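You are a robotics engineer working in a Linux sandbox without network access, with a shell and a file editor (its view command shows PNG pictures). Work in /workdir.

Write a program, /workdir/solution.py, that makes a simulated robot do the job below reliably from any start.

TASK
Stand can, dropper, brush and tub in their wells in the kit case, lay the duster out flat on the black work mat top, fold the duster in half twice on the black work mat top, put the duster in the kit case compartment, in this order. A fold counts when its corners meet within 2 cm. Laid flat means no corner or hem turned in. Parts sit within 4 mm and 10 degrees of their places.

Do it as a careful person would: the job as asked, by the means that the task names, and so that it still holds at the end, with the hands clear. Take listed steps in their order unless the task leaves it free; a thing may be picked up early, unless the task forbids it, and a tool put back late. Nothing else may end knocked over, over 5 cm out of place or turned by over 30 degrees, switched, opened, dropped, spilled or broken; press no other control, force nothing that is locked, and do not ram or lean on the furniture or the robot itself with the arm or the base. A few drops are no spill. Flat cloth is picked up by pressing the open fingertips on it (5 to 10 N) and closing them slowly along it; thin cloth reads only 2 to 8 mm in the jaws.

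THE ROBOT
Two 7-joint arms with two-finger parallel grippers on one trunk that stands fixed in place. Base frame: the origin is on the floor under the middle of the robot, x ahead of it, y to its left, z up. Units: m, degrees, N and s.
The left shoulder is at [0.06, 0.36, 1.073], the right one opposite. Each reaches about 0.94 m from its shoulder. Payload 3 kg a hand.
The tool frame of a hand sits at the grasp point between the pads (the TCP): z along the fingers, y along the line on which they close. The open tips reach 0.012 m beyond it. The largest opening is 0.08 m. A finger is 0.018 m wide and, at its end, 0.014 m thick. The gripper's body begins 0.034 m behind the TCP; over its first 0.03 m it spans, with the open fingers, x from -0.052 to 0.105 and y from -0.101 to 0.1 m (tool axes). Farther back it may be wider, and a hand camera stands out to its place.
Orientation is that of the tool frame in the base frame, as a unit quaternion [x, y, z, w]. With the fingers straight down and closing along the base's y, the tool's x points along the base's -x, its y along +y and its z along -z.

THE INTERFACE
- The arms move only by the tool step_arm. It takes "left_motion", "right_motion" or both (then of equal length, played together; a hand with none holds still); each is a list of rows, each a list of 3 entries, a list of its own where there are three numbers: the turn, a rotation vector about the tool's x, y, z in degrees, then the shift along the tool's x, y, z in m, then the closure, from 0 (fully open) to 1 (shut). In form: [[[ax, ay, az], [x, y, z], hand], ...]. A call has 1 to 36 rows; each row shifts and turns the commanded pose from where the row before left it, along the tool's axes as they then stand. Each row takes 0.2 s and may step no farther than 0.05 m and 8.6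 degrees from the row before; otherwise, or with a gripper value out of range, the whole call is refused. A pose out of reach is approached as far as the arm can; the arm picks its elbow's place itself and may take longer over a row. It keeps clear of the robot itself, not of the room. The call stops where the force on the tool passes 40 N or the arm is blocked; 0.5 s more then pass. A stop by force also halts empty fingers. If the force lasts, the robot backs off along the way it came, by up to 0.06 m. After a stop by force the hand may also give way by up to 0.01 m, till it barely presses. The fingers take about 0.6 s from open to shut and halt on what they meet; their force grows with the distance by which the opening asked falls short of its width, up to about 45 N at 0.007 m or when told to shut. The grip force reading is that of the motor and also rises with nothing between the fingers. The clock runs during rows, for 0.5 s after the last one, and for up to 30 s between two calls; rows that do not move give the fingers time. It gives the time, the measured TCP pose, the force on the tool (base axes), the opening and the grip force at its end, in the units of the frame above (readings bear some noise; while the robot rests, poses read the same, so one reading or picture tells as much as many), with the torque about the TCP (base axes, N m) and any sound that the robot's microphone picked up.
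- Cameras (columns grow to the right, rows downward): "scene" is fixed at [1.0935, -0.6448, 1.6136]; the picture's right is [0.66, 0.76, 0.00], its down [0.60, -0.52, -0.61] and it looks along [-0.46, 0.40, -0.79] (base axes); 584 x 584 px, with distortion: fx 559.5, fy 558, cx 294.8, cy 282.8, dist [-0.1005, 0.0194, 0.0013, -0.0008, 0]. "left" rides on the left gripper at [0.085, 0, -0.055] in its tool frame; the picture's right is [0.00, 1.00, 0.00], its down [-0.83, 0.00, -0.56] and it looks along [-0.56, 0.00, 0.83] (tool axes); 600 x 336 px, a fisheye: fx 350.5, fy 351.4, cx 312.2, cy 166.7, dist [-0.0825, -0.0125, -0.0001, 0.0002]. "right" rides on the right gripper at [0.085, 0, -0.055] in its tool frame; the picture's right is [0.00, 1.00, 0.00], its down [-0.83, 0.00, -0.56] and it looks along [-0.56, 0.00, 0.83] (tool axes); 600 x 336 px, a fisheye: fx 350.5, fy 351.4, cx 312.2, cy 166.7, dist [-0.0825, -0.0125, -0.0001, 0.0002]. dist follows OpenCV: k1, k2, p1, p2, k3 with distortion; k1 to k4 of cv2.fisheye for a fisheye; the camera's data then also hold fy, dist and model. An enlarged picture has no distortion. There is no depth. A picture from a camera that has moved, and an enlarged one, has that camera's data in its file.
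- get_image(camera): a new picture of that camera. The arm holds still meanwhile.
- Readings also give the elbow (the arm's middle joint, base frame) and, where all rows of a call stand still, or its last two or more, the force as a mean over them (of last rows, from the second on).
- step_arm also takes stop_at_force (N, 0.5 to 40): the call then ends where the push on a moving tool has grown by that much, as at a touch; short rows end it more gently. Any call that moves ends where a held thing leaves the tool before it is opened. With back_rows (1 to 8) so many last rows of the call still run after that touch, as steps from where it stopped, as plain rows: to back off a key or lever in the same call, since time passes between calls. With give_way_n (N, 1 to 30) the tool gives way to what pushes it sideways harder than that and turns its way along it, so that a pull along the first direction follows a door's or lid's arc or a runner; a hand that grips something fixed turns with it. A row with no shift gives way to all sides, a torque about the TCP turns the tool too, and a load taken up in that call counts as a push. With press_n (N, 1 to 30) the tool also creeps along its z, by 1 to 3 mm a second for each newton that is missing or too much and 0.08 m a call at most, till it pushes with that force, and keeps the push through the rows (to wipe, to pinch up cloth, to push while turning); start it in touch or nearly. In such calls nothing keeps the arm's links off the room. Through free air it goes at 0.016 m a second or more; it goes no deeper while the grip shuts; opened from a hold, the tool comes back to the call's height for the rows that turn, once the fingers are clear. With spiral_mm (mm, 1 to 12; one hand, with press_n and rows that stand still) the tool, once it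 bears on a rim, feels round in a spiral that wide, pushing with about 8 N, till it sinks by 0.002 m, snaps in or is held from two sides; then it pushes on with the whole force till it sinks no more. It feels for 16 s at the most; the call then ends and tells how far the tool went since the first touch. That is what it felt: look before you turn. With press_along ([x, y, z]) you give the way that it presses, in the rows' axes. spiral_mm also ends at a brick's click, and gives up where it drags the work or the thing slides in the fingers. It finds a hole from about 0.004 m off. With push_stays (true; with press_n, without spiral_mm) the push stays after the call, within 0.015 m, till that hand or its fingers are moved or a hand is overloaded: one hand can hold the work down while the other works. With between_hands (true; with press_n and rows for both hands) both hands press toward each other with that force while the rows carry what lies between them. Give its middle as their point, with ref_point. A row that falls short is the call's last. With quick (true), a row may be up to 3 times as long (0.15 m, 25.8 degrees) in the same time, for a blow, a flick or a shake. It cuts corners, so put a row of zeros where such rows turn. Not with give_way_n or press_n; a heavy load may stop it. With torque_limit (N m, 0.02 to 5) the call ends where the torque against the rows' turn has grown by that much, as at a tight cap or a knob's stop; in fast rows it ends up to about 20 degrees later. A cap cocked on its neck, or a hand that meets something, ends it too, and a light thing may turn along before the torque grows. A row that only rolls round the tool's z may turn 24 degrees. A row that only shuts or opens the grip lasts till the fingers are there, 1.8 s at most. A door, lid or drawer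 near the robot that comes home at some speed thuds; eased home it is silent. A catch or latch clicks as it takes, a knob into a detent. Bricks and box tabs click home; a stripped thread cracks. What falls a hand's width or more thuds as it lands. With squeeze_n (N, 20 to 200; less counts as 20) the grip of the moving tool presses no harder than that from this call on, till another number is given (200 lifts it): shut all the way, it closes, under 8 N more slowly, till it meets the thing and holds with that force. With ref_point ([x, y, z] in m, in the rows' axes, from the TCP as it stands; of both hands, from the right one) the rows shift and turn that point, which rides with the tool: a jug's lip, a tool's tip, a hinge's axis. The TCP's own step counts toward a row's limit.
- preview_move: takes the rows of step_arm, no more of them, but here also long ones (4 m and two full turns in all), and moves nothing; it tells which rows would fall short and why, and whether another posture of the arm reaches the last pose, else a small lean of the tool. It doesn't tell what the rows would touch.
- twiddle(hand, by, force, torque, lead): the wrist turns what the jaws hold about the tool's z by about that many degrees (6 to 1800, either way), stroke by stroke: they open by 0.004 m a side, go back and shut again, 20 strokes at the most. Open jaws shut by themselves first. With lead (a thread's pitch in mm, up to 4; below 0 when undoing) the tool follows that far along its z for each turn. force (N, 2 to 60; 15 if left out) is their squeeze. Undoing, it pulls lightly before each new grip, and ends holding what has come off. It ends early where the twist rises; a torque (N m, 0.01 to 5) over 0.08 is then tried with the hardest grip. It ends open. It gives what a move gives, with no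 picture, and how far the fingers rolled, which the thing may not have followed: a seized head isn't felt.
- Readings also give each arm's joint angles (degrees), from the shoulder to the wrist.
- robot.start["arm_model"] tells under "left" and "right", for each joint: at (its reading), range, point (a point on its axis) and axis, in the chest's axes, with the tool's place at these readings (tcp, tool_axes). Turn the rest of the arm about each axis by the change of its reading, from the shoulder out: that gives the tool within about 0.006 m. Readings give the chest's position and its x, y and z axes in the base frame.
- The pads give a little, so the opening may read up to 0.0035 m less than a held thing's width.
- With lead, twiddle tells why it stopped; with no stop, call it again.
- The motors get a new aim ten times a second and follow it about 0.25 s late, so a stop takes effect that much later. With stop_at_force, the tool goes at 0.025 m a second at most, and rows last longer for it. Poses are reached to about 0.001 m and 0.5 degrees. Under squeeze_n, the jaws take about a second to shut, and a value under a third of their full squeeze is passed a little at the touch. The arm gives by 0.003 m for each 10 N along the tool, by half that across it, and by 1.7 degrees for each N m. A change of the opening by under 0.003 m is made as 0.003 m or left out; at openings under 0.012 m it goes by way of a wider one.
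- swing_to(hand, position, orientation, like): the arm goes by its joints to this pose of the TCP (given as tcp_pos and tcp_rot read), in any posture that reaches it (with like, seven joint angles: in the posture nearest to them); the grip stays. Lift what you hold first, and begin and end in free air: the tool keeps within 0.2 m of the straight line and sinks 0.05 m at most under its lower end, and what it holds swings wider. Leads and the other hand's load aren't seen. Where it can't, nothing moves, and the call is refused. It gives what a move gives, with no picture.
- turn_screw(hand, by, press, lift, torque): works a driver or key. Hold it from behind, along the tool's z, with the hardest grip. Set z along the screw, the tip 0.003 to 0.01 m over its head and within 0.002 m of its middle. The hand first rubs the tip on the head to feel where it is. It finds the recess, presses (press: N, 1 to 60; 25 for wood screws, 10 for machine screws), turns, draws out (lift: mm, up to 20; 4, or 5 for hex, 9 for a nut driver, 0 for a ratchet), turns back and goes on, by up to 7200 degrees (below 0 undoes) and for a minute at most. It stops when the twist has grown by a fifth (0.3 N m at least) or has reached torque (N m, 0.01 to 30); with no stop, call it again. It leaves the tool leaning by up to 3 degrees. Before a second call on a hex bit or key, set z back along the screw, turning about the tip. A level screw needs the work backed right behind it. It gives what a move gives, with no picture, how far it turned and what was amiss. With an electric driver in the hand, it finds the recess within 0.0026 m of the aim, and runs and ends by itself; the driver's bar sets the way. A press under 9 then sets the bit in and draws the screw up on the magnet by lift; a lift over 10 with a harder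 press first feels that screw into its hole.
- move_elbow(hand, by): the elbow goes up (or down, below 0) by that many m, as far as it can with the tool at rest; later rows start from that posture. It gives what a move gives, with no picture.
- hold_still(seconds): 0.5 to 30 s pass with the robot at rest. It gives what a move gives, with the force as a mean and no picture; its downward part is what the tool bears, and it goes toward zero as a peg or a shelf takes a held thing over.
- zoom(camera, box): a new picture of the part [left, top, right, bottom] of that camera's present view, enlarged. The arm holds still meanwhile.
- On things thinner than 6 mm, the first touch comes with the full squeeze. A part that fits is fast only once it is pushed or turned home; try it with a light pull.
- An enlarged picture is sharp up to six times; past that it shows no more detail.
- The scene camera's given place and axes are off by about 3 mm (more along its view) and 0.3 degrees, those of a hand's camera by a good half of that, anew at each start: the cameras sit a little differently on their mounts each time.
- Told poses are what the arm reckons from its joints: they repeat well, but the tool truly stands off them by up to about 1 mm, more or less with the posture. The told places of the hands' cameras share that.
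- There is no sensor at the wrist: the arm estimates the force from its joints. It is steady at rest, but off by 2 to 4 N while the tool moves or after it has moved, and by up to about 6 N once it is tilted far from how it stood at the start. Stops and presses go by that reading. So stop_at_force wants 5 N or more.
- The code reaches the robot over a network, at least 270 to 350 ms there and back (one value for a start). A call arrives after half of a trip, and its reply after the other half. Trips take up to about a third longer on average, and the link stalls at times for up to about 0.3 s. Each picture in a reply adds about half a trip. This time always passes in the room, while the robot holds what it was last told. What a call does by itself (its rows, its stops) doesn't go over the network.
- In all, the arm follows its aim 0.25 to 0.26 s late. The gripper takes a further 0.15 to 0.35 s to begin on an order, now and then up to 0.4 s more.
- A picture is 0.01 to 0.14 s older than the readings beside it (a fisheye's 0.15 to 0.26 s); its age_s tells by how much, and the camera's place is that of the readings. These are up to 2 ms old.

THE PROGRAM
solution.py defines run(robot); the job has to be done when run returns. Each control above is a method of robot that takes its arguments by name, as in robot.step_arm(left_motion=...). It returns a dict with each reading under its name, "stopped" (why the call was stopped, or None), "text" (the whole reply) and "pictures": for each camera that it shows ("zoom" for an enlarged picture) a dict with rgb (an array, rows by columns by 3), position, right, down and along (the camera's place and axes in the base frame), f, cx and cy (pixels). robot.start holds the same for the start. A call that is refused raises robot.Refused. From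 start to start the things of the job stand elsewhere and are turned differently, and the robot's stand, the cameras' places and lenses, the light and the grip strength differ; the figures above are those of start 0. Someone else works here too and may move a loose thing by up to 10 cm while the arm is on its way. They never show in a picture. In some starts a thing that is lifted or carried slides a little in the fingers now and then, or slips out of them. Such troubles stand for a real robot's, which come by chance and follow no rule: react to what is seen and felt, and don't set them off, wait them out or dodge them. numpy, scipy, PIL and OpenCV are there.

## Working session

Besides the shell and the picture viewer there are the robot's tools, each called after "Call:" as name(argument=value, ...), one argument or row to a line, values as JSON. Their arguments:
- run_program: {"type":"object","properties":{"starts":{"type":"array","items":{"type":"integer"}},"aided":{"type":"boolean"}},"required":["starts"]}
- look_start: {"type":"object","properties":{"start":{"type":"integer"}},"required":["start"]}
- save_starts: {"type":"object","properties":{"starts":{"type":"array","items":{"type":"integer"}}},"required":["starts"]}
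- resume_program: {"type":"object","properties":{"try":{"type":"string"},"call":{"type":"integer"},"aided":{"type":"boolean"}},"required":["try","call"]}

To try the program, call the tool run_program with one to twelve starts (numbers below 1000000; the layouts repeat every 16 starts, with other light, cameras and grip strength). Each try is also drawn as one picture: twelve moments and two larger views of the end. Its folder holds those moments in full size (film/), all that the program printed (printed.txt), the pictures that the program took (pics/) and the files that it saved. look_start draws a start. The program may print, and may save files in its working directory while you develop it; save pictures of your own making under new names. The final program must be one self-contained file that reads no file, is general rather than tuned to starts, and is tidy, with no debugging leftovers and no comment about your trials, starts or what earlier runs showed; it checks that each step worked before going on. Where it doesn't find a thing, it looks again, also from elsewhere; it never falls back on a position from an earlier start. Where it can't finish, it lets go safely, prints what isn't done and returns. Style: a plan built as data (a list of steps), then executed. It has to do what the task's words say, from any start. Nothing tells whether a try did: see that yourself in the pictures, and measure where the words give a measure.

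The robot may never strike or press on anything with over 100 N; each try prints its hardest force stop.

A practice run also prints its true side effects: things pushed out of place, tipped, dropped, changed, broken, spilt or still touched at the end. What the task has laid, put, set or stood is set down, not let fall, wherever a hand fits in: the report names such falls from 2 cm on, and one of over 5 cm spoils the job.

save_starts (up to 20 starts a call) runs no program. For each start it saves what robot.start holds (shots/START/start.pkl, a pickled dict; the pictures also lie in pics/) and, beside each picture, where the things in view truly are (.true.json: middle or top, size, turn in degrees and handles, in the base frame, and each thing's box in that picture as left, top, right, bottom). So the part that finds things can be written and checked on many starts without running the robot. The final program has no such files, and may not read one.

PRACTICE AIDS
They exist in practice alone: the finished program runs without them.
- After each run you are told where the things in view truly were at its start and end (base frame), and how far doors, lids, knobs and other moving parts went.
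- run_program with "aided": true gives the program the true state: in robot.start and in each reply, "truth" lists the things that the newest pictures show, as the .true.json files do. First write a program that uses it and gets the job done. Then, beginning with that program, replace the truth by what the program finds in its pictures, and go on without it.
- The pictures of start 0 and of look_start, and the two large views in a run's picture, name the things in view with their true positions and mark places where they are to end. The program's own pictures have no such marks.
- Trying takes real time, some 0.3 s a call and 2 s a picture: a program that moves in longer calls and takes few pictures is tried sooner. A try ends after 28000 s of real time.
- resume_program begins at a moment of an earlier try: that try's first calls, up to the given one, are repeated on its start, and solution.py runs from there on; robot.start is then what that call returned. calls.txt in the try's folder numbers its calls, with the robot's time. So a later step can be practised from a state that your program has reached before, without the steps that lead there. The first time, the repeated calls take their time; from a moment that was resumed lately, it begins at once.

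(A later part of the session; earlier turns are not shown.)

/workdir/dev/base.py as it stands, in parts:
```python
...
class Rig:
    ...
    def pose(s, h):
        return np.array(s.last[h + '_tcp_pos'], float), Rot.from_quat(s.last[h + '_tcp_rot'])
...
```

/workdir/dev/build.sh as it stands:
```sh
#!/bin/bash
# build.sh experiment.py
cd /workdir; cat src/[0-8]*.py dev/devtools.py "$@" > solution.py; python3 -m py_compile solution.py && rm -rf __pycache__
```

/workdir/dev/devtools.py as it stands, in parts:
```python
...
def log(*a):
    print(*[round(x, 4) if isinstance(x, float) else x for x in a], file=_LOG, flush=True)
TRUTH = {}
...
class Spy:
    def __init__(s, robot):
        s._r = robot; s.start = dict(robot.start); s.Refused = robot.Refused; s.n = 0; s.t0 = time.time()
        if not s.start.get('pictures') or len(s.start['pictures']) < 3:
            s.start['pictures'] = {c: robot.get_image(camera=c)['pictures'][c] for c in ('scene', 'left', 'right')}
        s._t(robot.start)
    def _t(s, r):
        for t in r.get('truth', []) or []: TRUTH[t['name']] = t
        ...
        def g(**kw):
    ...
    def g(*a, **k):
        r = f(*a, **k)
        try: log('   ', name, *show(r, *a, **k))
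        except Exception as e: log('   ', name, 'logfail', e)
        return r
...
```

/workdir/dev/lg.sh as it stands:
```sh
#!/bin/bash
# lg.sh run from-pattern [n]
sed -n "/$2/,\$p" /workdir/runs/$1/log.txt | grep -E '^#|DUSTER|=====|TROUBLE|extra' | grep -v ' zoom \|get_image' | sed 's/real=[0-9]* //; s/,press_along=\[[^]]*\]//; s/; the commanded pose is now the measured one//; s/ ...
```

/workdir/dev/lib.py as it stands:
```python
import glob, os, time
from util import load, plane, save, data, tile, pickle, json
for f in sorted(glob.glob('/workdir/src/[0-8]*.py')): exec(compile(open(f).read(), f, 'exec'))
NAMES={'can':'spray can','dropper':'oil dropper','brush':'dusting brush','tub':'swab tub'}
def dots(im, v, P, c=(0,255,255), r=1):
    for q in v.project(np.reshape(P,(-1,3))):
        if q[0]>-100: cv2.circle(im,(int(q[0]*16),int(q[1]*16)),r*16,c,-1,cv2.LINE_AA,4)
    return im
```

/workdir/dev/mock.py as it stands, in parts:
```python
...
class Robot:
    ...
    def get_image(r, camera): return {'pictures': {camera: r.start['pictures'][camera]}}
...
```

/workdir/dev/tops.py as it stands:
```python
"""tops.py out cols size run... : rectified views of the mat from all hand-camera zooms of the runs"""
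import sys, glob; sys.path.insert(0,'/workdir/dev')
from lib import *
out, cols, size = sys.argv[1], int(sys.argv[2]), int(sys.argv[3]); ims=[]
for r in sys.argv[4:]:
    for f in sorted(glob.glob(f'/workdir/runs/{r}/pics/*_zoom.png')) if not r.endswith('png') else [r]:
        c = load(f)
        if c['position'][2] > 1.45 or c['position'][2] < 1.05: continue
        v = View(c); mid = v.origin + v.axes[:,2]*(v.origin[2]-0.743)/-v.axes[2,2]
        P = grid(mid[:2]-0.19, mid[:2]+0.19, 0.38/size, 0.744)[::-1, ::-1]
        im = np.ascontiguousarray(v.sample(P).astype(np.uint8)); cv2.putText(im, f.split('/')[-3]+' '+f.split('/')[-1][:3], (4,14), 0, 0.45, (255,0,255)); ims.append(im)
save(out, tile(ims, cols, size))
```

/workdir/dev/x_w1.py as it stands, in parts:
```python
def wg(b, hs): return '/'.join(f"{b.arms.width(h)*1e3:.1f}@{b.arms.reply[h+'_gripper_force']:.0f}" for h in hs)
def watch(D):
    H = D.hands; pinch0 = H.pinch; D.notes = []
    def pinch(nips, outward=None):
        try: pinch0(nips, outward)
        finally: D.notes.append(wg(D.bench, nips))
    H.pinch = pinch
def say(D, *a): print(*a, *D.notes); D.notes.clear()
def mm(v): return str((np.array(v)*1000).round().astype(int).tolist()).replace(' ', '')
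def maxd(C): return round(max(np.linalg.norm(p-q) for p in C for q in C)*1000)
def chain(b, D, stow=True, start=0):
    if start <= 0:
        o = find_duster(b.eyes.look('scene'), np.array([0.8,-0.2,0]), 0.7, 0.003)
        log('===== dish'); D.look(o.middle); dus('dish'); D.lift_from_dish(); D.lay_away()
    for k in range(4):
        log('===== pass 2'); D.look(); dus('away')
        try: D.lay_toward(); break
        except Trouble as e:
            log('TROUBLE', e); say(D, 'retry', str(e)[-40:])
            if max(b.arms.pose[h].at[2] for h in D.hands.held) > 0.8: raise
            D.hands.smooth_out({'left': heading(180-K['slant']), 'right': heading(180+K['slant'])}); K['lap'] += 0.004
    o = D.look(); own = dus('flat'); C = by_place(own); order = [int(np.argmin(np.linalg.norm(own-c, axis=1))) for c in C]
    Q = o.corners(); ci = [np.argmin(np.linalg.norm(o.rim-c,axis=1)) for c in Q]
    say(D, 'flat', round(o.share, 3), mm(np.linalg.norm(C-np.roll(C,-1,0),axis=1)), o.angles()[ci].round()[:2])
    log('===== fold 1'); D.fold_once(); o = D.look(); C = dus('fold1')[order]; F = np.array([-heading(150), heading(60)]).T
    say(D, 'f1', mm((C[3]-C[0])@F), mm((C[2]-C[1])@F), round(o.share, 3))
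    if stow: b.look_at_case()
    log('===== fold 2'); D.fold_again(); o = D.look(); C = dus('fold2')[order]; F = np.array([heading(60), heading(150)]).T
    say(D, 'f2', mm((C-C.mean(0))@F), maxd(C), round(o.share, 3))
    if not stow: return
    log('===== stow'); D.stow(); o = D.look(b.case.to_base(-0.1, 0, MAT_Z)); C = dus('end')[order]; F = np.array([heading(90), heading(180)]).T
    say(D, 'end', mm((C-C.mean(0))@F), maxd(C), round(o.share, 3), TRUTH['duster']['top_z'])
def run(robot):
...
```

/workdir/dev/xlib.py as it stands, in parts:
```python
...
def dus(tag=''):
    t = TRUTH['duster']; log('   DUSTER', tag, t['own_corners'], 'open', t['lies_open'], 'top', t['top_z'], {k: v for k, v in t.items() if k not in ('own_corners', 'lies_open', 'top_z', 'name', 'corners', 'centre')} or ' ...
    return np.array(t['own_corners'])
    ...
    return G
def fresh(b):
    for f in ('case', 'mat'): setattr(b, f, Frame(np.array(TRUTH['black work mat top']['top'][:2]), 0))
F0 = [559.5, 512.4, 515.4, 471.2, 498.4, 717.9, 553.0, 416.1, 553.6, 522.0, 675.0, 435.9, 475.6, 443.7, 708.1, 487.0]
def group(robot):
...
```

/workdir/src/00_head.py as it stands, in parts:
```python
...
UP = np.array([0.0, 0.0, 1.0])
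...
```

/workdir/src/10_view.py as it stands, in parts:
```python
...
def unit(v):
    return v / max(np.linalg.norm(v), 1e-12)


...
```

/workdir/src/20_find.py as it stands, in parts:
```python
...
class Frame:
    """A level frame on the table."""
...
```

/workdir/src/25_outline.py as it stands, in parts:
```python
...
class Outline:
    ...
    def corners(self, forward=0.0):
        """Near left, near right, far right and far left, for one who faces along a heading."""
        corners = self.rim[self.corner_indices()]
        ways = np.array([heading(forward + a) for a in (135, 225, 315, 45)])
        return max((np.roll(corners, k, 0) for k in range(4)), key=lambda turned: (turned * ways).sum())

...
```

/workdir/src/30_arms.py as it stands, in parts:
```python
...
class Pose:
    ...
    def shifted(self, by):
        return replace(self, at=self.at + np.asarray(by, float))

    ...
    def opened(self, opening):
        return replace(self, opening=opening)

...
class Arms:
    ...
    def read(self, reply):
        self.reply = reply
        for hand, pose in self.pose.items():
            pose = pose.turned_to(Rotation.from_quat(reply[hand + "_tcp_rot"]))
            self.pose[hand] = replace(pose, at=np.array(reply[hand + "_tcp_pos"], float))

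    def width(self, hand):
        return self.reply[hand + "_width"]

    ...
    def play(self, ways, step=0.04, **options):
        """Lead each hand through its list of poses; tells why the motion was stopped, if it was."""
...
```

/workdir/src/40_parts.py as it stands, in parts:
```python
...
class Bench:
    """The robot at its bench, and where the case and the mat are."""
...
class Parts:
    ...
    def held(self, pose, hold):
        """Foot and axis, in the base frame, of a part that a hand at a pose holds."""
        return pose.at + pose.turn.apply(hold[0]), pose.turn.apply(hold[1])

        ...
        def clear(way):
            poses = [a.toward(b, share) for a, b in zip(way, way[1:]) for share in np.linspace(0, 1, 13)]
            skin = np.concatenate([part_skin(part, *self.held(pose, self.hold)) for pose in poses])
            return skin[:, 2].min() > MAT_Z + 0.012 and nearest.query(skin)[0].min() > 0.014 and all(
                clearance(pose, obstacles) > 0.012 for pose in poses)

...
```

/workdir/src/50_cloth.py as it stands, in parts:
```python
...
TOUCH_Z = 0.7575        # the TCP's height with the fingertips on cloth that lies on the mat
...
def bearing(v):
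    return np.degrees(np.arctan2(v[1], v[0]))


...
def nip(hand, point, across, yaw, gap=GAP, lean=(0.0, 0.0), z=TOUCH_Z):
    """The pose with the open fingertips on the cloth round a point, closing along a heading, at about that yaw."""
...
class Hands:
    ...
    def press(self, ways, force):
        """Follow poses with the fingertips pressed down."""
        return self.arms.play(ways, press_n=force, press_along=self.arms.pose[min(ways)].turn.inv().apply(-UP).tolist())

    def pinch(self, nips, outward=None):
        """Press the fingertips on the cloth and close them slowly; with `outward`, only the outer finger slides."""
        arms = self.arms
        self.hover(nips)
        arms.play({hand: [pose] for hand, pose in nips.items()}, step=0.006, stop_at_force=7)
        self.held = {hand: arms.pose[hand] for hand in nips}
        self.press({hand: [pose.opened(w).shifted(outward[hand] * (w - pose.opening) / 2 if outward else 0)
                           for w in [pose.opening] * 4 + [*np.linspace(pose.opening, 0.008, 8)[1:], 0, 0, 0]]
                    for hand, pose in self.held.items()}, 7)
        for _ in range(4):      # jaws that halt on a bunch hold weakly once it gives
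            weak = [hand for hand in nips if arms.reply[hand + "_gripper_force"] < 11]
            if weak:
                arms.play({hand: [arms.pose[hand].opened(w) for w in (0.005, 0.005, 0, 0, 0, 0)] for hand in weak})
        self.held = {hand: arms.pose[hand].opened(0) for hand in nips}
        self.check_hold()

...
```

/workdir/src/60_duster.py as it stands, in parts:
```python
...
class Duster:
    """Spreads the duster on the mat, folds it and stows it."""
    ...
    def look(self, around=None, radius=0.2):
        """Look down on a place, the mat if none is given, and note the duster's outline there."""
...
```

Call:
run_program(
  starts=[1,2,6,8,9,13],
  aided=true,
)

```text
start 1: the program ran to its end; ended at 254 s after 152 calls; force stops 0; side effects: none; picture: runs/028_start1/film.png
truly, at the start (base frame, m): spray can middle [0.773, -0.356, 0.794], turned -177.0 degrees; oil dropper middle [0.687, -0.364, 0.777], turned 154.0 degrees; dusting brush middle [0.614, -0.33, 0.786], turned 77.0 degrees; swab tub middle [0.942, -0.356, 0.779], turned -161.0 degrees; duster middle [0.738, 0.13, 0.756], its own corners [[0.653, 0.221, 0.746], [0.634, 0.039, 0.745], [0.844, 0.04, 0.745], [0.845, 0.221, 0.745]], 54% lying open; black work mat top top [0.78, -0.145, 0.742], turned -90.0 degrees; kit case compartment top [0.725, -0.517, 0.744], turned -90.0 degrees; rag dish middle [0.74, 0.13, 0.751], turned -90.0 degrees; new battery middle [0.67, 0.288, 0.771], turned -82.0 degrees; kit case middle [0.76, -0.517, 0.757], turned -90.0 degrees; thick lens middle [0.768, 0.36, 0.85], turned -90.0 degrees
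truly, at the end (base frame, m): spray can middle [0.851, -0.447, 0.798], turned -178.0 degrees; oil dropper middle [0.851, -0.491, 0.781], turned 134.0 degrees; dusting brush middle [0.851, -0.532, 0.789], turned 19.0 degrees; swab tub middle [0.95, -0.343, 0.779], turned -159.0 degrees; duster middle [0.738, 0.13, 0.756], its own corners [[0.653, 0.221, 0.746], [0.634, 0.039, 0.745], [0.844, 0.04, 0.745], [0.845, 0.221, 0.745]], 54% lying open; black work mat top top [0.78, -0.145, 0.742], turned -90.0 degrees; kit case compartment top [0.726, -0.517, 0.744], turned -90.0 degrees; thick lens middle [0.768, 0.36, 0.85], turned -90.0 degrees; reflector cup middle [0.768, 0.36, 0.833], turned -90.0 degrees; new battery middle [0.67, 0.288, 0.771], turned -82.0 degrees; lantern head middle [0.768, 0.36, 0.825], turned -90.0 degrees; light puck middle [0.768, 0.36, 0.826], turned -90.0 degrees; rag dish middle [0.74, 0.13, 0.751], turned -90.0 degrees; lantern body middle [0.768, 0.36, 0.769], turned -90.0 degrees
trouble tub w 5 (right hand): the held thing left the tool
trouble tub there is no room to take the tub
trouble tub there is no room to take the tub
trouble tub there is no room to take the tub
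trouble tub there is no room to take the tub
trouble tub there is no room to take the tub
FAIL Trouble('gave up')

start 2: the program ran to its end; ended at 241 s after 131 calls; force stops 0; side effects: none; picture: runs/028_start2/film.png
truly, at the start (base frame, m): spray can middle [0.912, -0.381, 0.794], turned 56.0 degrees; oil dropper middle [0.584, -0.354, 0.777], turned -126.0 degrees; dusting brush middle [0.648, -0.38, 0.785], turned 71.0 degrees; swab tub middle [0.821, -0.34, 0.779], turned -124.0 degrees; duster middle [0.682, 0.126, 0.756], its own corners [[0.601, 0.22, 0.746], [0.575, 0.038, 0.745], [0.785, 0.032, 0.745], [0.793, 0.213, 0.745]], 53% lying open; black work mat top top [0.73, -0.145, 0.742], turned -90.0 degrees; kit case compartment top [0.675, -0.517, 0.744], turned -90.0 degrees; rag dish middle [0.685, 0.125, 0.751], turned -92.0 degrees; new battery middle [0.62, 0.288, 0.771], turned -82.0 degrees; thick lens middle [0.718, 0.36, 0.85], turned -90.0 degrees; reflector cup middle [0.718, 0.36, 0.833], turned -90.0 degrees; lantern head middle [0.718, 0.36, 0.825], turned -90.0 degrees; scrap tray middle [0.862, 0.26, 0.755], turned -90.0 degrees; lantern body middle [0.718, 0.36, 0.769], turned -90.0 degrees; kit case middle [0.71, -0.517, 0.757], turned -90.0 degrees
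truly, at the end (base frame, m): spray can middle [0.798, -0.446, 0.798], turned 55.0 degrees; oil dropper middle [0.799, -0.492, 0.781], turned -67.0 degrees; dusting brush middle [0.799, -0.533, 0.789], turned 101.0 degrees; swab tub middle [0.8, -0.586, 0.783], turned -97.0 degrees; duster middle [0.682, 0.126, 0.756], its own corners [[0.601, 0.22, 0.746], [0.575, 0.038, 0.745], [0.785, 0.032, 0.745], [0.793, 0.213, 0.745]], 53% lying open; black work mat top top [0.73, -0.145, 0.742], turned -90.0 degrees; kit case compartment top [0.675, -0.518, 0.744], turned -90.0 degrees; kit case middle [0.71, -0.518, 0.757], turned -90.0 degrees; thick lens middle [0.718, 0.36, 0.85], turned -90.0 degrees; reflector cup middle [0.718, 0.36, 0.833], turned -90.0 degrees; lantern head middle [0.718, 0.36, 0.825], turned -90.0 degrees; new battery middle [0.62, 0.288, 0.771], turned -82.0 degrees; lantern body middle [0.718, 0.36, 0.769], turned -90.0 degrees
trouble tub  10 (right hand): the held thing left the tool
parts ok
FAIL AttributeError("'NoneType' object has no attribute 'middle'")

start 6: the program ran to its end; ended at 225 s after 135 calls; force stops 0; side effects: ck case tipped; ck case on the floor; ck spray on the floor; ck brush on the floor; ck swabs on the floor; ck oil on the floor; picture: runs/028_start6/film.png
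truly, at the start (base frame, m): spray can middle [0.936, -0.42, 0.794], turned 52.0 degrees; oil dropper middle [0.616, -0.37, 0.777], turned -17.0 degrees; dusting brush middle [0.557, -0.382, 0.785], turned -79.0 degrees; swab tub middle [0.767, -0.352, 0.779], turned 163.0 degrees; duster middle [0.676, 0.137, 0.756], its own corners [[0.582, 0.217, 0.746], [0.584, 0.033, 0.745], [0.793, 0.06, 0.745], [0.772, 0.24, 0.745]], 54% lying open; black work mat top top [0.73, -0.145, 0.742], turned -90.0 degrees; kit case compartment top [0.675, -0.517, 0.744], turned -90.0 degrees; rag dish middle [0.679, 0.137, 0.751], turned -83.0 degrees; new battery middle [0.62, 0.288, 0.771], turned -82.0 degrees; thick lens middle [0.718, 0.36, 0.85], turned -90.0 degrees; lantern head middle [0.718, 0.36, 0.825], turned -90.0 degrees; kit case middle [0.71, -0.517, 0.757], turned -90.0 degrees
truly, at the end (base frame, m): spray can middle [0.186, -0.313, 0.018], turned 64.0 degrees; oil dropper middle [0.191, -0.194, 0.01], turned -147.0 degrees; dusting brush middle [0.394, -0.154, 0.014], turned -18.0 degrees; swab tub middle [0.495, -0.004, 0.024], turned 61.0 degrees; duster middle [0.675, 0.139, 0.756], its own corners [[0.581, 0.222, 0.747], [0.581, 0.039, 0.745], [0.79, 0.061, 0.745], [0.774, 0.241, 0.745]], 54% lying open; black work mat top top [0.73, -0.145, 0.742], turned -90.0 degrees; kit case compartment top [0.178, -0.312, 0.041], turned 105.0 degrees; thick lens middle [0.718, 0.36, 0.85], turned -90.0 degrees; lantern head middle [0.718, 0.36, 0.825], turned -90.0 degrees; new battery middle [0.62, 0.288, 0.771], turned -82.0 degrees; lantern body middle [0.718, 0.36, 0.769], turned -90.0 degrees
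trouble brush  13 (right hand): the held thing left the tool
trouble brush the brush is not to be seen
trouble brush the case is not to be seen
trouble brush the case is not to be seen
trouble brush the case is not to be seen
trouble brush the case is not to be seen
trouble brush the case is not to be seen
FAIL Trouble('gave up')

start 8: the program ran to its end; ended at 313 s after 144 calls; force stops 0; side effects: none; picture: runs/028_start8/film.png
truly, at the start (base frame, m): spray can middle [0.843, -0.365, 0.794], turned -91.0 degrees; oil dropper middle [0.934, -0.328, 0.777], turned 92.0 degrees; dusting brush middle [0.694, -0.348, 0.785], turned 26.0 degrees; swab tub middle [0.785, -0.347, 0.779], turned -89.0 degrees; duster middle [0.676, 0.14, 0.756], its own corners [[0.595, 0.234, 0.746], [0.568, 0.053, 0.745], [0.778, 0.045, 0.745], [0.787, 0.226, 0.745]], 54% lying open; black work mat top top [0.73, -0.145, 0.742], turned -90.0 degrees; kit case compartment top [0.675, -0.517, 0.744], turned -90.0 degrees; rag dish middle [0.678, 0.139, 0.751], turned -92.0 degrees; new battery middle [0.62, 0.288, 0.771], turned -82.0 degrees; thick lens middle [0.718, 0.36, 0.85], turned -90.0 degrees; lantern head middle [0.718, 0.36, 0.825], turned -90.0 degrees; lantern body middle [0.718, 0.36, 0.769], turned -90.0 degrees
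truly, at the end (base frame, m): spray can middle [0.799, -0.446, 0.798], turned -91.0 degrees; oil dropper middle [0.799, -0.491, 0.781], turned 172.0 degrees; dusting brush middle [0.799, -0.531, 0.789], turned 56.0 degrees; swab tub middle [0.799, -0.585, 0.783], turned -89.0 degrees; duster middle [0.656, -0.499, 0.753], its own corners [[0.756, -0.497, 0.747], [0.754, -0.473, 0.745], [0.627, -0.389, 0.786], [0.623, -0.419, 0.786]], 33% lying open; black work mat top top [0.73, -0.145, 0.742], turned -90.0 degrees; kit case compartment top [0.675, -0.517, 0.744], turned -90.0 degrees; new battery middle [0.62, 0.288, 0.771], turned -82.0 degrees; thick lens middle [0.718, 0.36, 0.85], turned -90.0 degrees; lantern head middle [0.718, 0.36, 0.825], turned -90.0 degrees; rag dish middle [0.678, 0.139, 0.751], turned -92.0 degrees; lantern body middle [0.718, 0.36, 0.769], turned -90.0 degrees; scrap tray middle [0.862, 0.26, 0.755], turned -90.0 degrees; dead battery middle [0.85, 0.47, 0.771], turned -90.0 degrees; kit case middle [0.71, -0.517, 0.757], turned -90.0 degrees
parts ok
flat 1.0 [264,270,269,267] [91. 97.] 2.5@18/2.2@44 2.2@45/2.2@41
f1 [8,4] [4,0] 0.512 2.2@42/2.0@44
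f2 [[51,85],[-32,54],[-25,-67],[6,-71]] 171 0.32 2.0@44/2.0@36
end [[26,67],[55,63],[-28,-64],[-52,-66]] 173 0.315 0.786 2.5@17

start 9: the program ran to its end; ended at 254 s after 119 calls; force stops 0; side effects: ck duster is still touched; picture: runs/028_start9/film.png
truly, at the start (base frame, m): spray can middle [0.809, -0.418, 0.794], turned -125.0 degrees; oil dropper middle [0.656, -0.413, 0.777], turned 51.0 degrees; dusting brush middle [0.703, -0.395, 0.785], turned -10.0 degrees; swab tub middle [0.919, -0.41, 0.779], turned 49.0 degrees; duster middle [0.673, 0.102, 0.756], its own corners [[0.594, 0.198, 0.746], [0.564, 0.017, 0.745], [0.774, 0.006, 0.745], [0.786, 0.187, 0.745]], 54% lying open; black work mat top top [0.73, -0.195, 0.742], turned -90.0 degrees; kit case compartment top [0.675, -0.567, 0.744], turned -90.0 degrees; new battery middle [0.62, 0.238, 0.771], turned -82.0 degrees; rag dish middle [0.676, 0.102, 0.751], turned -93.0 degrees; thick lens middle [0.718, 0.31, 0.85], turned -90.0 degrees; reflector cup middle [0.718, 0.31, 0.833], turned -90.0 degrees; lantern head middle [0.718, 0.31, 0.825], turned -90.0 degrees; sponge middle [0.2, -0.72, 0.776]; lantern body middle [0.718, 0.31, 0.769], turned -90.0 degrees
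truly, at the end (base frame, m): spray can middle [0.801, -0.495, 0.798], turned -126.0 degrees; oil dropper middle [0.8, -0.541, 0.781], turned 111.0 degrees; dusting brush middle [0.8, -0.582, 0.789], turned 30.0 degrees; swab tub middle [0.799, -0.636, 0.783], turned 100.0 degrees; duster middle [0.779, -0.227, 0.831], its own corners [[0.856, -0.11, 0.783], [0.732, -0.344, 0.765], [0.719, -0.342, 0.767], [0.847, -0.114, 0.777]], 14% lying open; black work mat top top [0.73, -0.195, 0.742], turned -90.0 degrees; kit case compartment top [0.675, -0.567, 0.744], turned -90.0 degrees; kit case middle [0.71, -0.567, 0.757], turned -90.0 degrees; rag dish middle [0.676, 0.102, 0.751], turned -93.0 degrees; scrap tray middle [0.862, 0.21, 0.755], turned -90.0 degrees; new battery middle [0.62, 0.238, 0.771], turned -82.0 degrees; thick lens middle [0.718, 0.31, 0.85], turned -90.0 degrees; reflector cup middle [0.718, 0.31, 0.833], turned -90.0 degrees; lantern head middle [0.718, 0.31, 0.825], turned -90.0 degrees
parts ok
flat 1.002 [267,265,265,254] [ 94. 102.] 2.5@24/2.3@24 2.5@24/2.3@24
FAIL Trouble('the left arm fell short') 2.3@24/2.3@16

start 13: the program ran to its end; ended at 330 s after 152 calls; force stops 0; side effects: none; picture: runs/028_start13/film.png
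truly, at the start (base frame, m): spray can middle [0.882, -0.387, 0.794], turned -176.0 degrees; oil dropper middle [0.614, -0.378, 0.777], turned 47.0 degrees; dusting brush middle [0.673, -0.355, 0.785], turned -101.0 degrees; swab tub middle [0.764, -0.35, 0.779], turned -75.0 degrees; duster middle [0.667, 0.151, 0.756], its own corners [[0.585, 0.244, 0.746], [0.561, 0.062, 0.745], [0.771, 0.059, 0.745], [0.777, 0.24, 0.745]], 54% lying open; black work mat top top [0.73, -0.145, 0.742], turned -90.0 degrees; kit case compartment top [0.675, -0.517, 0.744], turned -90.0 degrees; rag dish middle [0.67, 0.151, 0.751], turned -91.0 degrees; new battery middle [0.62, 0.288, 0.771], turned -82.0 degrees; thick lens middle [0.718, 0.36, 0.85], turned -90.0 degrees; reflector cup middle [0.718, 0.36, 0.833], turned -90.0 degrees; lantern head middle [0.718, 0.36, 0.825], turned -90.0 degrees; kit case middle [0.71, -0.517, 0.757], turned -90.0 degrees; lantern body middle [0.718, 0.36, 0.769], turned -90.0 degrees; scrap tray middle [0.862, 0.26, 0.755], turned -90.0 degrees
truly, at the end (base frame, m): spray can middle [0.798, -0.446, 0.798], turned -176.0 degrees; oil dropper middle [0.799, -0.491, 0.781], turned 57.0 degrees; dusting brush middle [0.799, -0.531, 0.789], turned -60.0 degrees; swab tub middle [0.799, -0.585, 0.783], turned -5.0 degrees; duster middle [0.655, -0.506, 0.749], its own corners [[0.7, -0.464, 0.75], [0.723, -0.431, 0.745], [0.724, -0.418, 0.752], [0.7, -0.45, 0.748]], 33% lying open; black work mat top top [0.73, -0.145, 0.742], turned -90.0 degrees; kit case compartment top [0.675, -0.517, 0.744], turned -90.0 degrees; new battery middle [0.62, 0.288, 0.771], turned -82.0 degrees; thick lens middle [0.718, 0.36, 0.85], turned -90.0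 degrees; reflector cup middle [0.718, 0.36, 0.833], turned -90.0 degrees; lantern head middle [0.718, 0.36, 0.825], turned -90.0 degrees; rag dish middle [0.67, 0.151, 0.751], turned -91.0 degrees; lantern body middle [0.718, 0.36, 0.769], turned -90.0 degrees; scrap tray middle [0.862, 0.26, 0.755], turned -90.0 degrees; dead battery middle [0.85, 0.47, 0.771], turned -90.0 degrees; kit case middle [0.71, -0.517, 0.757], turned -90.0 degrees
parts ok
retry the duster is not in the right hand 8.3@17/2.5@21 2.5@17/0.0@19
flat 0.984 [261,264,265,254] [80. 96.] 2.5@23/9.0@23
f1 [-22,20] [6,14] 0.523 2.5@18/2.2@19
f2 [[2,-1],[0,-13],[-10,-8],[9,22]] 36 0.266 3.2@23/2.2@14
end [[-9,12],[23,-12],[10,-11],[-23,12]] 52 0.312 0.777 2.2@22
```

```bash
cd /workdir; grep -n "=====\|TROUBLE" runs/028_start6/log.txt | cut -c1-150; W=170 dev/lg.sh 028_start6 '===== brush 2' 42
```

```text
15:===== can 0
71:===== dropper 1
114:===== brush 2
132:TROUBLE stopped in row 13 (right hand): the held thing left the tool; the commanded pose is now the measured one
133:===== brush 3
238:TROUBLE the brush is not to be seen
239:===== brush 4
249:TROUBLE the case is not to be seen
250:===== brush 5
260:TROUBLE the case is not to be seen
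261:===== brush 6
271:TROUBLE the case is not to be seen
272:===== brush 7
282:TROUBLE the case is not to be seen
283:===== brush 8
293:TROUBLE the case is not to be seen
===== brush 2
#51 preview_move r7
#52 t=88.6 r7   | r [.5534,-.3819,.8747] F[.2,-2.5,-.3] w.0456 g.1
#55 t=9.7 r1   | r [.5566,-.3819,.8602] F[1.8,-1.2,-.8] w.0456 g.0
#56 t=93.2 r9,stop_at_force=7   | r [.557,-.3817,.8193] F[.9,-2.9,-.8] w.0456 g.2
#57 t=94.9 r1   | r [.557,-.3817,.819] F[1.0,-2.7,-1.1] w.0264 g43.5
#59 t=98.8 r14 STOP row 13 (right hand): the held thing left the tool  | r [.7933,-.5288,.8814] F[.7,-2.2,-2.0] w.0 g32.2
TROUBLE stopped in row 13 (right hand): the held thing left the tool
===== brush 3
#60 hold_still seconds=1.0
#61 t=101.8 r1   | r [.7934,-.5285,.8815] F[.9,-2.8,-2.6] w.0099 g.1
#62 t=103.3 r4   | r [.7932,-.5294,.926] F[-.3,-1.3,-2.1] w.0099 g.0
#63 t=105.9 r8   | r [.5831,-.5158,1.1174] F[-.7,-1.0,1.2] w.0801 g.2
#65 t=108.5 r5   | r [.7056,-.5166,.967] F[.2,-.6,.8] w.0801 g.1
#67 t=112.6 r13   | r [.7472,-.1818,1.0548] F[.4,-1.3,-.9] w.0801 g.0
#69 t=117.0 r13   | r [.5444,-.4956,.9671] F[.4,-1.4,-1.1] w.0801 g.2
#71 preview_move r12
#72 t=122.3 r14   | r [.5973,-.5375,.8752] F[.8,-.7,.7] w.0459 g.1
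#73 t=123.5 r2   | r [.5965,-.5348,.8455] F[.8,-1.1,.6] w.0459 g.0
#74 t=127.9 r18,stop_at_force=7   | r [.5977,-.5301,.7589] F[.7,-1.2,1.7] w.0459 g.0
#75 t=129.6 r1   | r [.5972,-.5308,.7589] F[1.4,-1.3,.9] w.0288 g44.2
#77 t=137.8 r34   | r [.6537,-.1128,.7825] F[7.7,-3.5,5.1] w.0027 g44.5
    extra {'heard': 'thud,thud,thud'}
#78 t=139.4 r18,stop_at_force=6 STOP row 4 (right hand): touch  | r [.6545,-.113,.781] F[2.1,-2.9,-.6] w.0027 g44.1
#79 t=14.8 r1   | r [.654,-.113,.78] F[1.4,-2.6,-1.0] w.0129 g.6
#80 t=143.5 r7   | r [.6549,-.1127,.8736] F[.3,-1.1,-6.6] w.0141 g23.2
#81 t=148.3 r20   | r [.6213,-.1402,.9664] F[.4,1.0,-1.0] w.0801 g.0
    extra {'heard': 'thud,thud'}
#83 t=152.3 r13   | r [.7473,-.1796,1.0549] F[.9,.4,.1] w.0801 g.1
#86 t=159.7 r25   | r [.7486,-.5331,1.0562] F[-.8,-1.2,-.3] w.0801 g.1
#89 t=164.9 r13   | r [.5815,-.5162,1.0615] F[1.6,-1.7,.0] w.0801 g.1
#92 t=169.2 r9   | r [.5801,-.0948,1.0618] F[1.4,-1.9,-1.2] w.0801 g.0
#95 t=173.2 r8   | r [.7134,-.4154,1.0078] F[.0,-.2,-2.0] w.0801 g.1
#98 t=176.9 r7   | r [.5825,-.7151,1.0618] F[1.0,.7,.4] w.0801 g.0
TROUBLE the brush is not to be seen
===== brush 4
#101 hold_still seconds=1.0
#102 t=181.1 r1   | r [.5818,-.7157,1.0611] F[1.2,.3,-.1] w.0801 g.1
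#103 t=182.7 r4   | r [.5741,-.7156,1.105] F[1.5,-1.8,.1] w.0801 g.1
#104 t=184.5 r5   | r [.5832,-.5164,1.1169] F[.2,-3.0,-1.2] w.0801 g.1
#106 t=187.0 r4   | r [.5121,-.5167,1.2494] F[.5,-.5,-1.1] w.0801 g.0
TROUBLE the case is not to be seen
```

View /workdir/runs/028_start6/film.png

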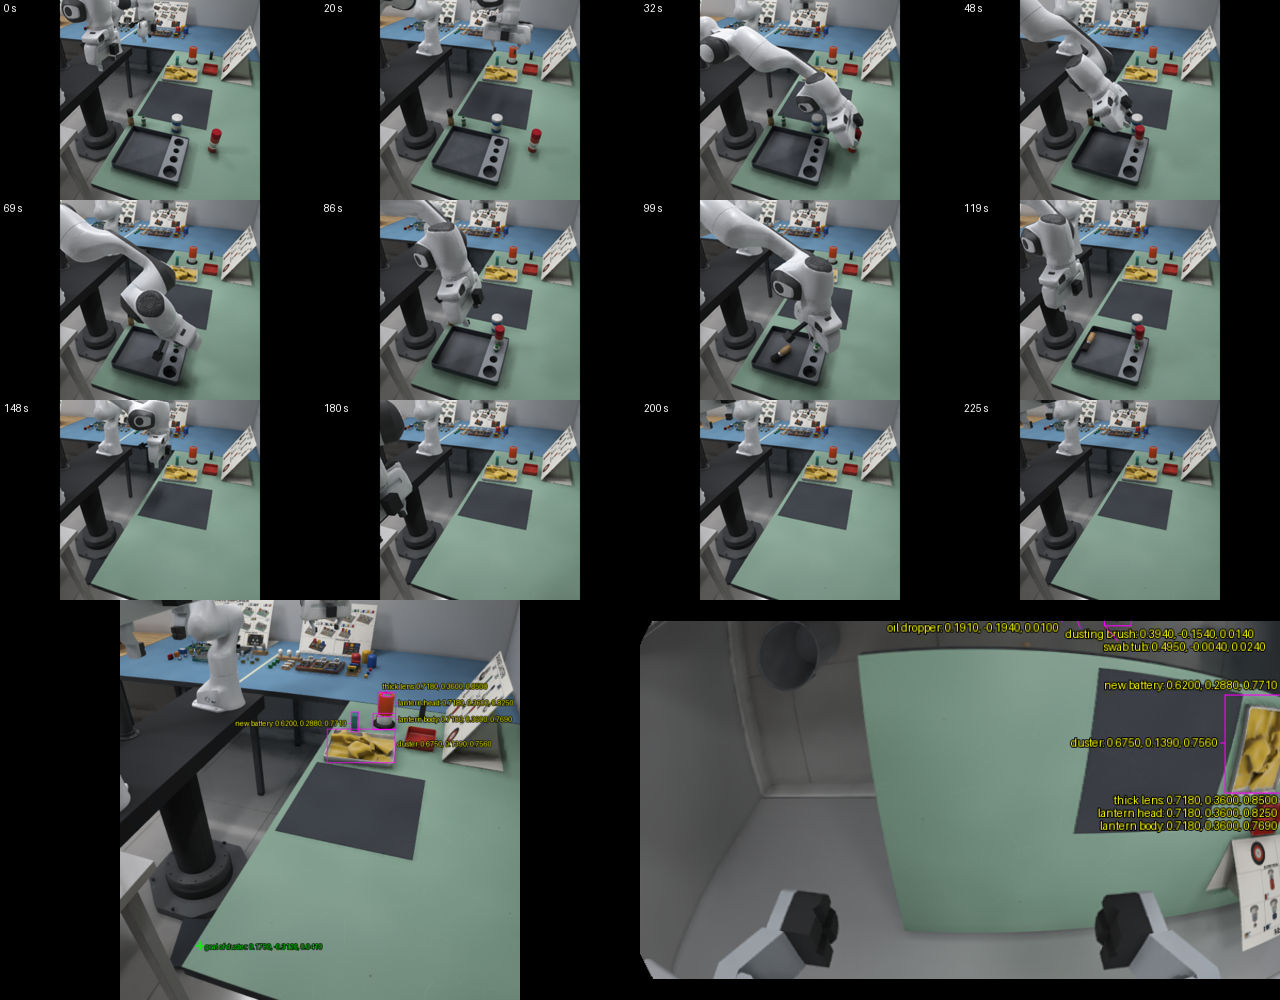

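```bash
cd /workdir; python3 - <<'EOF'
import glob,sys,subprocess
fs=[]
for r,n in (('028_start8',7),('028_start13',8),('028_start9',3)):
    z=sorted(glob.glob(f'runs/{r}/pics/*_zoom.png'))[-n:]
    fs+=z
subprocess.run(['python3','dev/tops.py','/tmp/t.png','6','260']+fs)
EOF
W=190 dev/lg.sh 028_start8 '===== fold 2' 14; grep extra runs/028_start9/log.txt | cut -c1-300; W=190 dev/lg.sh 028_start9 '===== fold 1' 14 | tail -3
```

```text
===== fold 2
#127 t=262.5 l26,r26   | l [.6695,-.1063,.7818] F[-.9,-.3,1.9] w.04 g.0 | r [.7638,-.1644,.7793] F[.6,-.7,-1.2] w.04 g.0
#128 t=264.2 l4,r4,stop_at_force=7   | l [.6696,-.1066,.7611] F[.7,-.6,1.9] w.04 g.1 | r [.7626,-.1599,.7616] F[.3,-1.2,.2] w.04 g.1
#129 t=27.4 l14,r14,press_n=7   | l [.6699,-.1075,.7589] F[-.6,.0,7.5] w.002 g44.1 | r [.7637,-.1601,.759] F[-.3,-1.9,6.7] w.002 g35.8
#130 t=272.7 l7,r7   | l [.6694,-.1063,.8962] F[.1,-.3,.6] w.002 g43.9 | r [.7632,-.1599,.8964] F[-.2,-.3,-.5] w.002 g36.1
#131 t=274.3 l4,r4   | l [.7164,-.0251,.9014] F[-.6,-.4,-.4] w.002 g44.3 | r [.8084,-.0766,.9011] F[-.7,-.3,.9] w.002 g35.3
#132 t=277.7 l13,r13   | l [.6464,-.1471,.7633] F[.3,.0,2.1] w.002 g43.8 | r [.7394,-.1997,.7635] F[.2,-.3,1.5] w.002 g35.6
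#133 t=28.5 l9,r9   | l [.6394,-.1596,.8635] F[-.9,-.1,1.8] w.03 g.0 | r [.7311,-.2124,.8642] F[-.5,-.6,1.1] w.03 g.1
#134 t=281.9 l3   | l [.5699,-.1195,.8628] F[-1.4,-.2,-.9] w.03 g.1
#135 t=287.5 l23,r23   | l [.521,.2498,.9824] F[1.0,-.8,.3] w.039 g.1 | r [.5396,-.1448,1.1281] F[1.2,-.1,-.2] w.039 g.2
   DUSTER fold2 [[.803,-.11,.743],[.784,-.135,.743],[.676,-.08,.743],[.69,.008,.743]] open .32 top .779 
===== stow
#137 t=291.3 r11   | r [.6981,-.1541,.7819] F[-.1,-1.4,.1] w.039 g.0
#138 t=292.9 r4,stop_at_force=7   | r [.6981,-.1536,.7609] F[.6,-1.0,1.4] w.0393 g.1
    extra {'left hand out of reach, approached as far as the arm can': 'row 12 (row 12: the arm is stretched; short by 0.007 m and 4.0 degrees)'}
    extra {'left hand out of reach,approached as far as the arm can': 'row 12 (row 12: the arm is stretched; short by .007 m and 4.0 degrees)'}
    log('===== fold 1'); D.fold_once(); o = D.look(); C = dus('fold1')[order]; F = np.array([-heading(150),heading(60)]).T
    self.hands.drape(length,self.on_mat(-.03,.01,.761) + toward * (length - DUSTER_SIDE / 4),toward,
```

View /tmp/t.png

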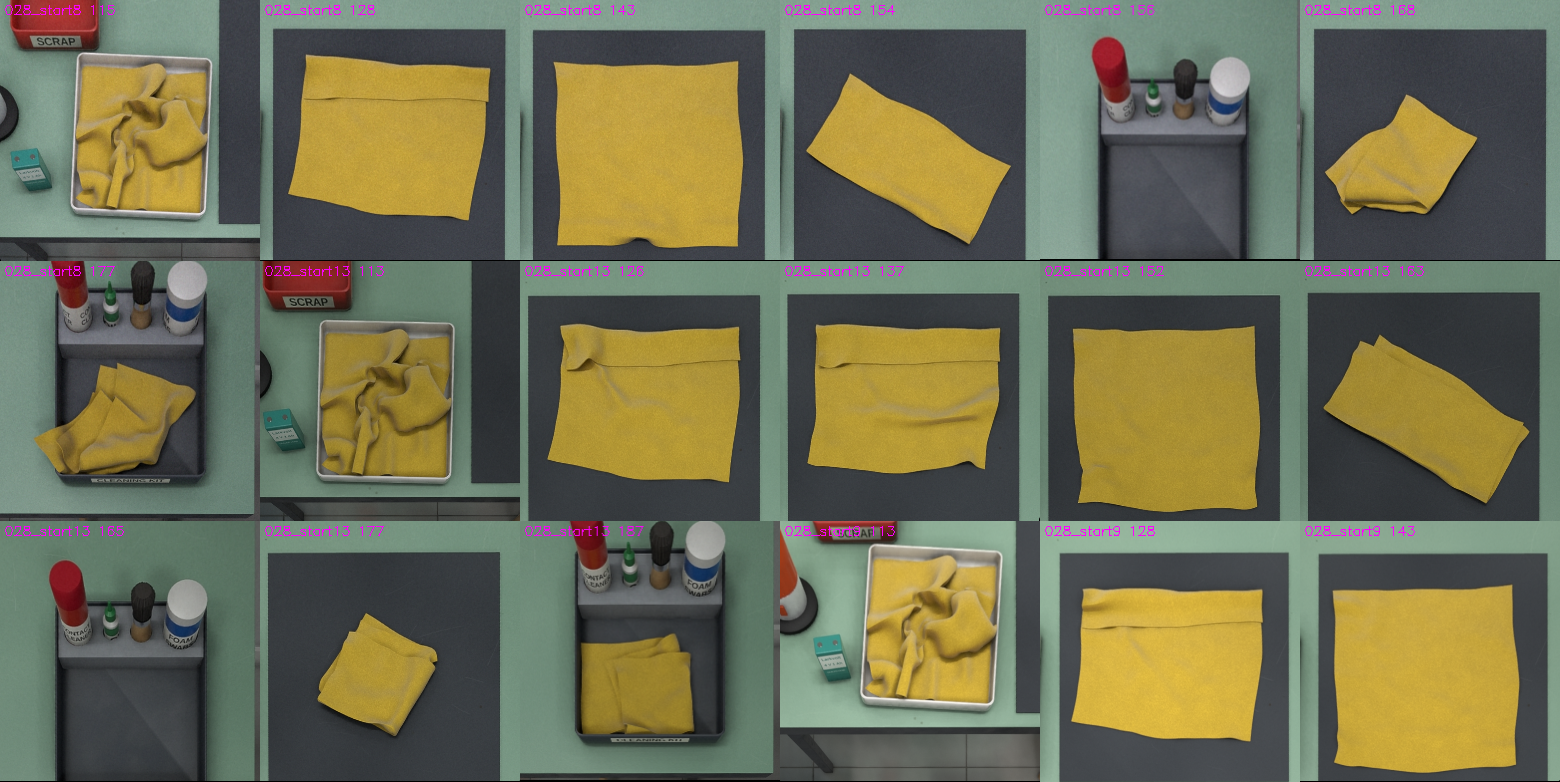

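```bash
cd /workdir; for s in 8 13 9; do grep -n -A1 "DUSTER flat\|DUSTER fold1\|DUSTER fold2" runs/028_start$s/log.txt | grep -o '#[0-9]*' | tr '\n' ' '; grep -B1 "DUSTER flat\|DUSTER fold1\|DUSTER fold2" runs/028_start$s/log.txt | grep -o '^#[0-9]* zoom' | tr '\n' ' '; grep mount runs/028_start$s/log.txt; done; sed -n 112,128p runs/028_start8/calls.txt | cut -c1-90
```

```text
#125 #115 zoom #124 zoom #136 zoom mount [0.001323, 0.000613, 4e-06, 0.000827, -0.000667, 0.000272]
#132 #122 zoom #131 zoom #143 zoom mount [0.000701, 0.00063, 2e-06, 0.000658, -0.000319, -2.1e-05]
#114 zoom mount [-0.000609, 0.000618, 0.000144, 0.000378, 0.000986, -0.001789]
112 222.3 s step_arm
113 223.8 s step_arm
114 227.6 s step_arm
115 227.9 s zoom
116 232.8 s step_arm
117 234.4 s step_arm
118 238.5 s step_arm
119 240.7 s step_arm
120 243.1 s step_arm
121 246.6 s step_arm
122 249.4 s step_arm
123 252.4 s step_arm
124 252.8 s zoom
125 255.4 s step_arm
126 255.8 s zoom
127 262.5 s step_arm
128 264.2 s step_arm
```

```bash
cd /workdir; python3 - <<'EOF'
s=open('dev/devtools.py').read()
s=s.replace("""            s.start['pictures'] = {c: robot.get_image(camera=c)['pictures'][c] for c in ('scene', 'left', 'right')}
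""","""            s.start['pictures'] = {}
            for c in ('scene', 'left', 'right'):
                r = robot.get_image(camera=c); s._t(r); s.start['pictures'][c] = r['pictures'][c]
""")
open('dev/devtools.py','w').write(s)
s=open('dev/xlib.py').read()
a=s.index("def fresh(b):"); e=s.index("F0 = [")
s=s[:a]+'''def fresh(b):
    M = np.array(TRUTH['black work mat top']['top'][:2]); b.mat = Frame(M, 0); b.case = Frame(M + [0.069, -0.372], 0)
'''+s[e:]
s+='''
def wg(b, hs): return '/'.join(f"{b.arms.width(h)*1e3:.1f}@{b.arms.reply[h+'_gripper_force']:.0f}" for h in hs)
def watch(D):
    H = D.hands; pinch0 = H.pinch; D.notes = []
    def pinch(nips, *a, **k):
        try: pinch0(nips, *a, **k)
        finally: D.notes.append(wg(D.bench, nips))
    H.pinch = pinch
def say(D, *a): print(*a, *D.notes); D.notes.clear()
def mm(v): return str((np.array(v)*1000).round().astype(int).tolist()).replace(' ', '')
def maxd(C): return round(max(np.linalg.norm(p-q) for p in C for q in C)*1000)
import os
RNG = np.random.default_rng(int.from_bytes(os.urandom(4), 'little'))
'''
open('dev/xlib.py','w').write(s)
s=open('dev/x_w1.py').read(); open('dev/x_w1.py','w').write(s[s.index('def chain'):])
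s=open('src/50_cloth.py').read()
s=s.replace("def pinch(self, nips, outward=None):","def pinch(self, nips, outward=None, force=7):").replace("for hand, pose in self.held.items()}, 7)","for hand, pose in self.held.items()}, force)")
s=s.replace("[*np.linspace(pose.opening, 0.008, 8)[1:], 0, 0, 0]]","[*np.linspace(pose.opening, 0.008, steps + 1)[1:], 0, 0, 0]]").replace("        self.held = {hand: arms.pose[hand] for hand in nips}\n        self.press","        self.held = {hand: arms.pose[hand] for hand in nips}\n        steps = int(max(pose.opening - 0.008 for pose in nips.values()) / 0.0045)\n        self.press")
open('src/50_cloth.py','w').write(s)
EOF
cat > dev/x_l1.py <<'EOF'
def run(robot):
    b = Bench(Spy(robot)); D = Duster(b); watch(D); H = D.hands; A = b.arms; fresh(b); H.check_hold = lambda: None
    try:
        VS = [(0.04, 7), (0.06, 7), (0.04, 13), (0.06, 13)]; k0 = RNG.integers(4)
        for k in range(12):
            gap, f = VS[(k+k0) % 4]; s = [0.5, 0.3, 0.7][k % 3]
            o = D.look(); C0 = dus('before'); c = o.corners(330); toward = unit(c[2]-c[3]); across = np.cross(toward, UP)
            p = c[3] + s*(c[2]-c[3]); near = np.abs((o.rim-p)@toward) < 0.02; p = p + across*(((o.rim-p)@across)[near & ((o.rim-p)@across < 0.05)].max() + 0.018)
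            N = {'right': nip('right', p, bearing(toward), 150, gap, 20*across[:2], TOUCH_Z+0.001)}
            H.pinch(N, force=f); b.eyes.look('right'); C1 = dus('pinched'); g = A.pose['right']
            A.play({'right': [g.shifted(0.035*UP)]}, step=0.012); b.eyes.look('right'); dus('lifted')
            say(D, gap, f, s, mm((C1-C0)@toward))
            A.play({'right': [g.shifted(0.002*UP)]}, step=0.012)
            H.press({'right': [g.opened(w) for w in [0,0,0,*np.arange(0.008, gap+0.012, 0.005)]]}, 7)
            A.play({'right': [A.pose['right'].shifted(z*UP) for z in (0.02, 0.1)]})
    except Exception as e:
        log(traceback.format_exc()); say(D, 'FAIL', repr(e)[:150])
EOF
bash dev/build.sh dev/xlib.py dev/x_l1.py; python3 dev/mock.py 4 2>&1 | tail -2
```

```text
0.06 7 0.3 [0,0,0,0] 3.0@0
0.04 13 0.7 [0,0,0,0] 3.0@0
```

Call:
resume_program(
  try="028_start8",
  call=124,
  aided=true,
)

```text
start 8: the program ran to its end; ended at 670 s after 138 calls; force stops 0; side effects: none; picture: runs/029_start8/film.png
truly, at the start (base frame, m): spray can middle [0.843, -0.365, 0.794], turned -91.0 degrees; oil dropper middle [0.934, -0.328, 0.777], turned 92.0 degrees; dusting brush middle [0.694, -0.348, 0.785], turned 26.0 degrees; swab tub middle [0.785, -0.347, 0.779], turned -89.0 degrees; duster middle [0.676, 0.14, 0.756], its own corners [[0.595, 0.234, 0.746], [0.568, 0.053, 0.745], [0.778, 0.045, 0.745], [0.787, 0.226, 0.745]], 54% lying open; black work mat top top [0.73, -0.145, 0.742], turned -90.0 degrees; kit case compartment top [0.675, -0.517, 0.744], turned -90.0 degrees; rag dish middle [0.678, 0.139, 0.751], turned -92.0 degrees; new battery middle [0.62, 0.288, 0.771], turned -82.0 degrees; thick lens middle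 [0.718, 0.36, 0.85], turned -90.0 degrees; lantern head middle [0.718, 0.36, 0.825], turned -90.0 degrees; lantern body middle [0.718, 0.36, 0.769], turned -90.0 degrees
truly, at the end (base frame, m): spray can middle [0.799, -0.446, 0.798], turned -91.0 degrees; oil dropper middle [0.799, -0.491, 0.781], turned 172.0 degrees; dusting brush middle [0.799, -0.531, 0.789], turned 56.0 degrees; swab tub middle [0.799, -0.585, 0.783], turned -89.0 degrees; duster middle [0.747, -0.185, 0.749], its own corners [[0.861, -0.182, 0.743], [0.759, -0.307, 0.753], [0.762, -0.298, 0.743], [0.853, -0.124, 0.744]], 45% lying open; black work mat top top [0.73, -0.145, 0.742], turned -90.0 degrees; kit case compartment top [0.675, -0.517, 0.744], turned -90.0 degrees; new battery middle [0.62, 0.288, 0.771], turned -82.0 degrees; thick lens middle [0.718, 0.36, 0.85], turned -90.0 degrees; reflector cup middle [0.718, 0.36, 0.833], turned -90.0 degrees; lantern head middle [0.718, 0.36, 0.825], turned -90.0 degrees; kit case middle [0.71, -0.517, 0.757], turned -90.0 degrees; rag dish middle [0.678, 0.139, 0.751], turned -92.0 degrees; lantern body middle [0.718, 0.36, 0.769], turned -90.0 degrees; scrap tray middle [0.862, 0.26, 0.755], turned -90.0 degrees; dead battery middle [0.85, 0.47, 0.771], turned -90.0 degrees
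0.06 13 0.5 [30,-42,-39,16] 3.7@43
0.04 7 0.3 [7,-17,-15,-15] 0.0@24
0.06 7 0.7 [9,-27,-25,13] 8.3@44
0.04 13 0.5 [13,-20,-15,10] 4.0@44
0.06 13 0.3 [19,-31,-25,-11] 3.0@44
0.04 7 0.7 [-1,-16,-10,-1] 3.5@33
0.06 7 0.5 [21,-37,-37,20] 5.5@44
0.04 13 0.3 [6,3,2,-3] 2.2@41
0.06 13 0.7 [1,-19,-19,-3] 5.5@44
0.04 7 0.5 [14,-21,-20,3] 3.2@44
0.06 7 0.3 [14,-20,-21,-4] 3.5@44
0.04 13 0.7 [-2,-9,-8,1] 4.3@36
```

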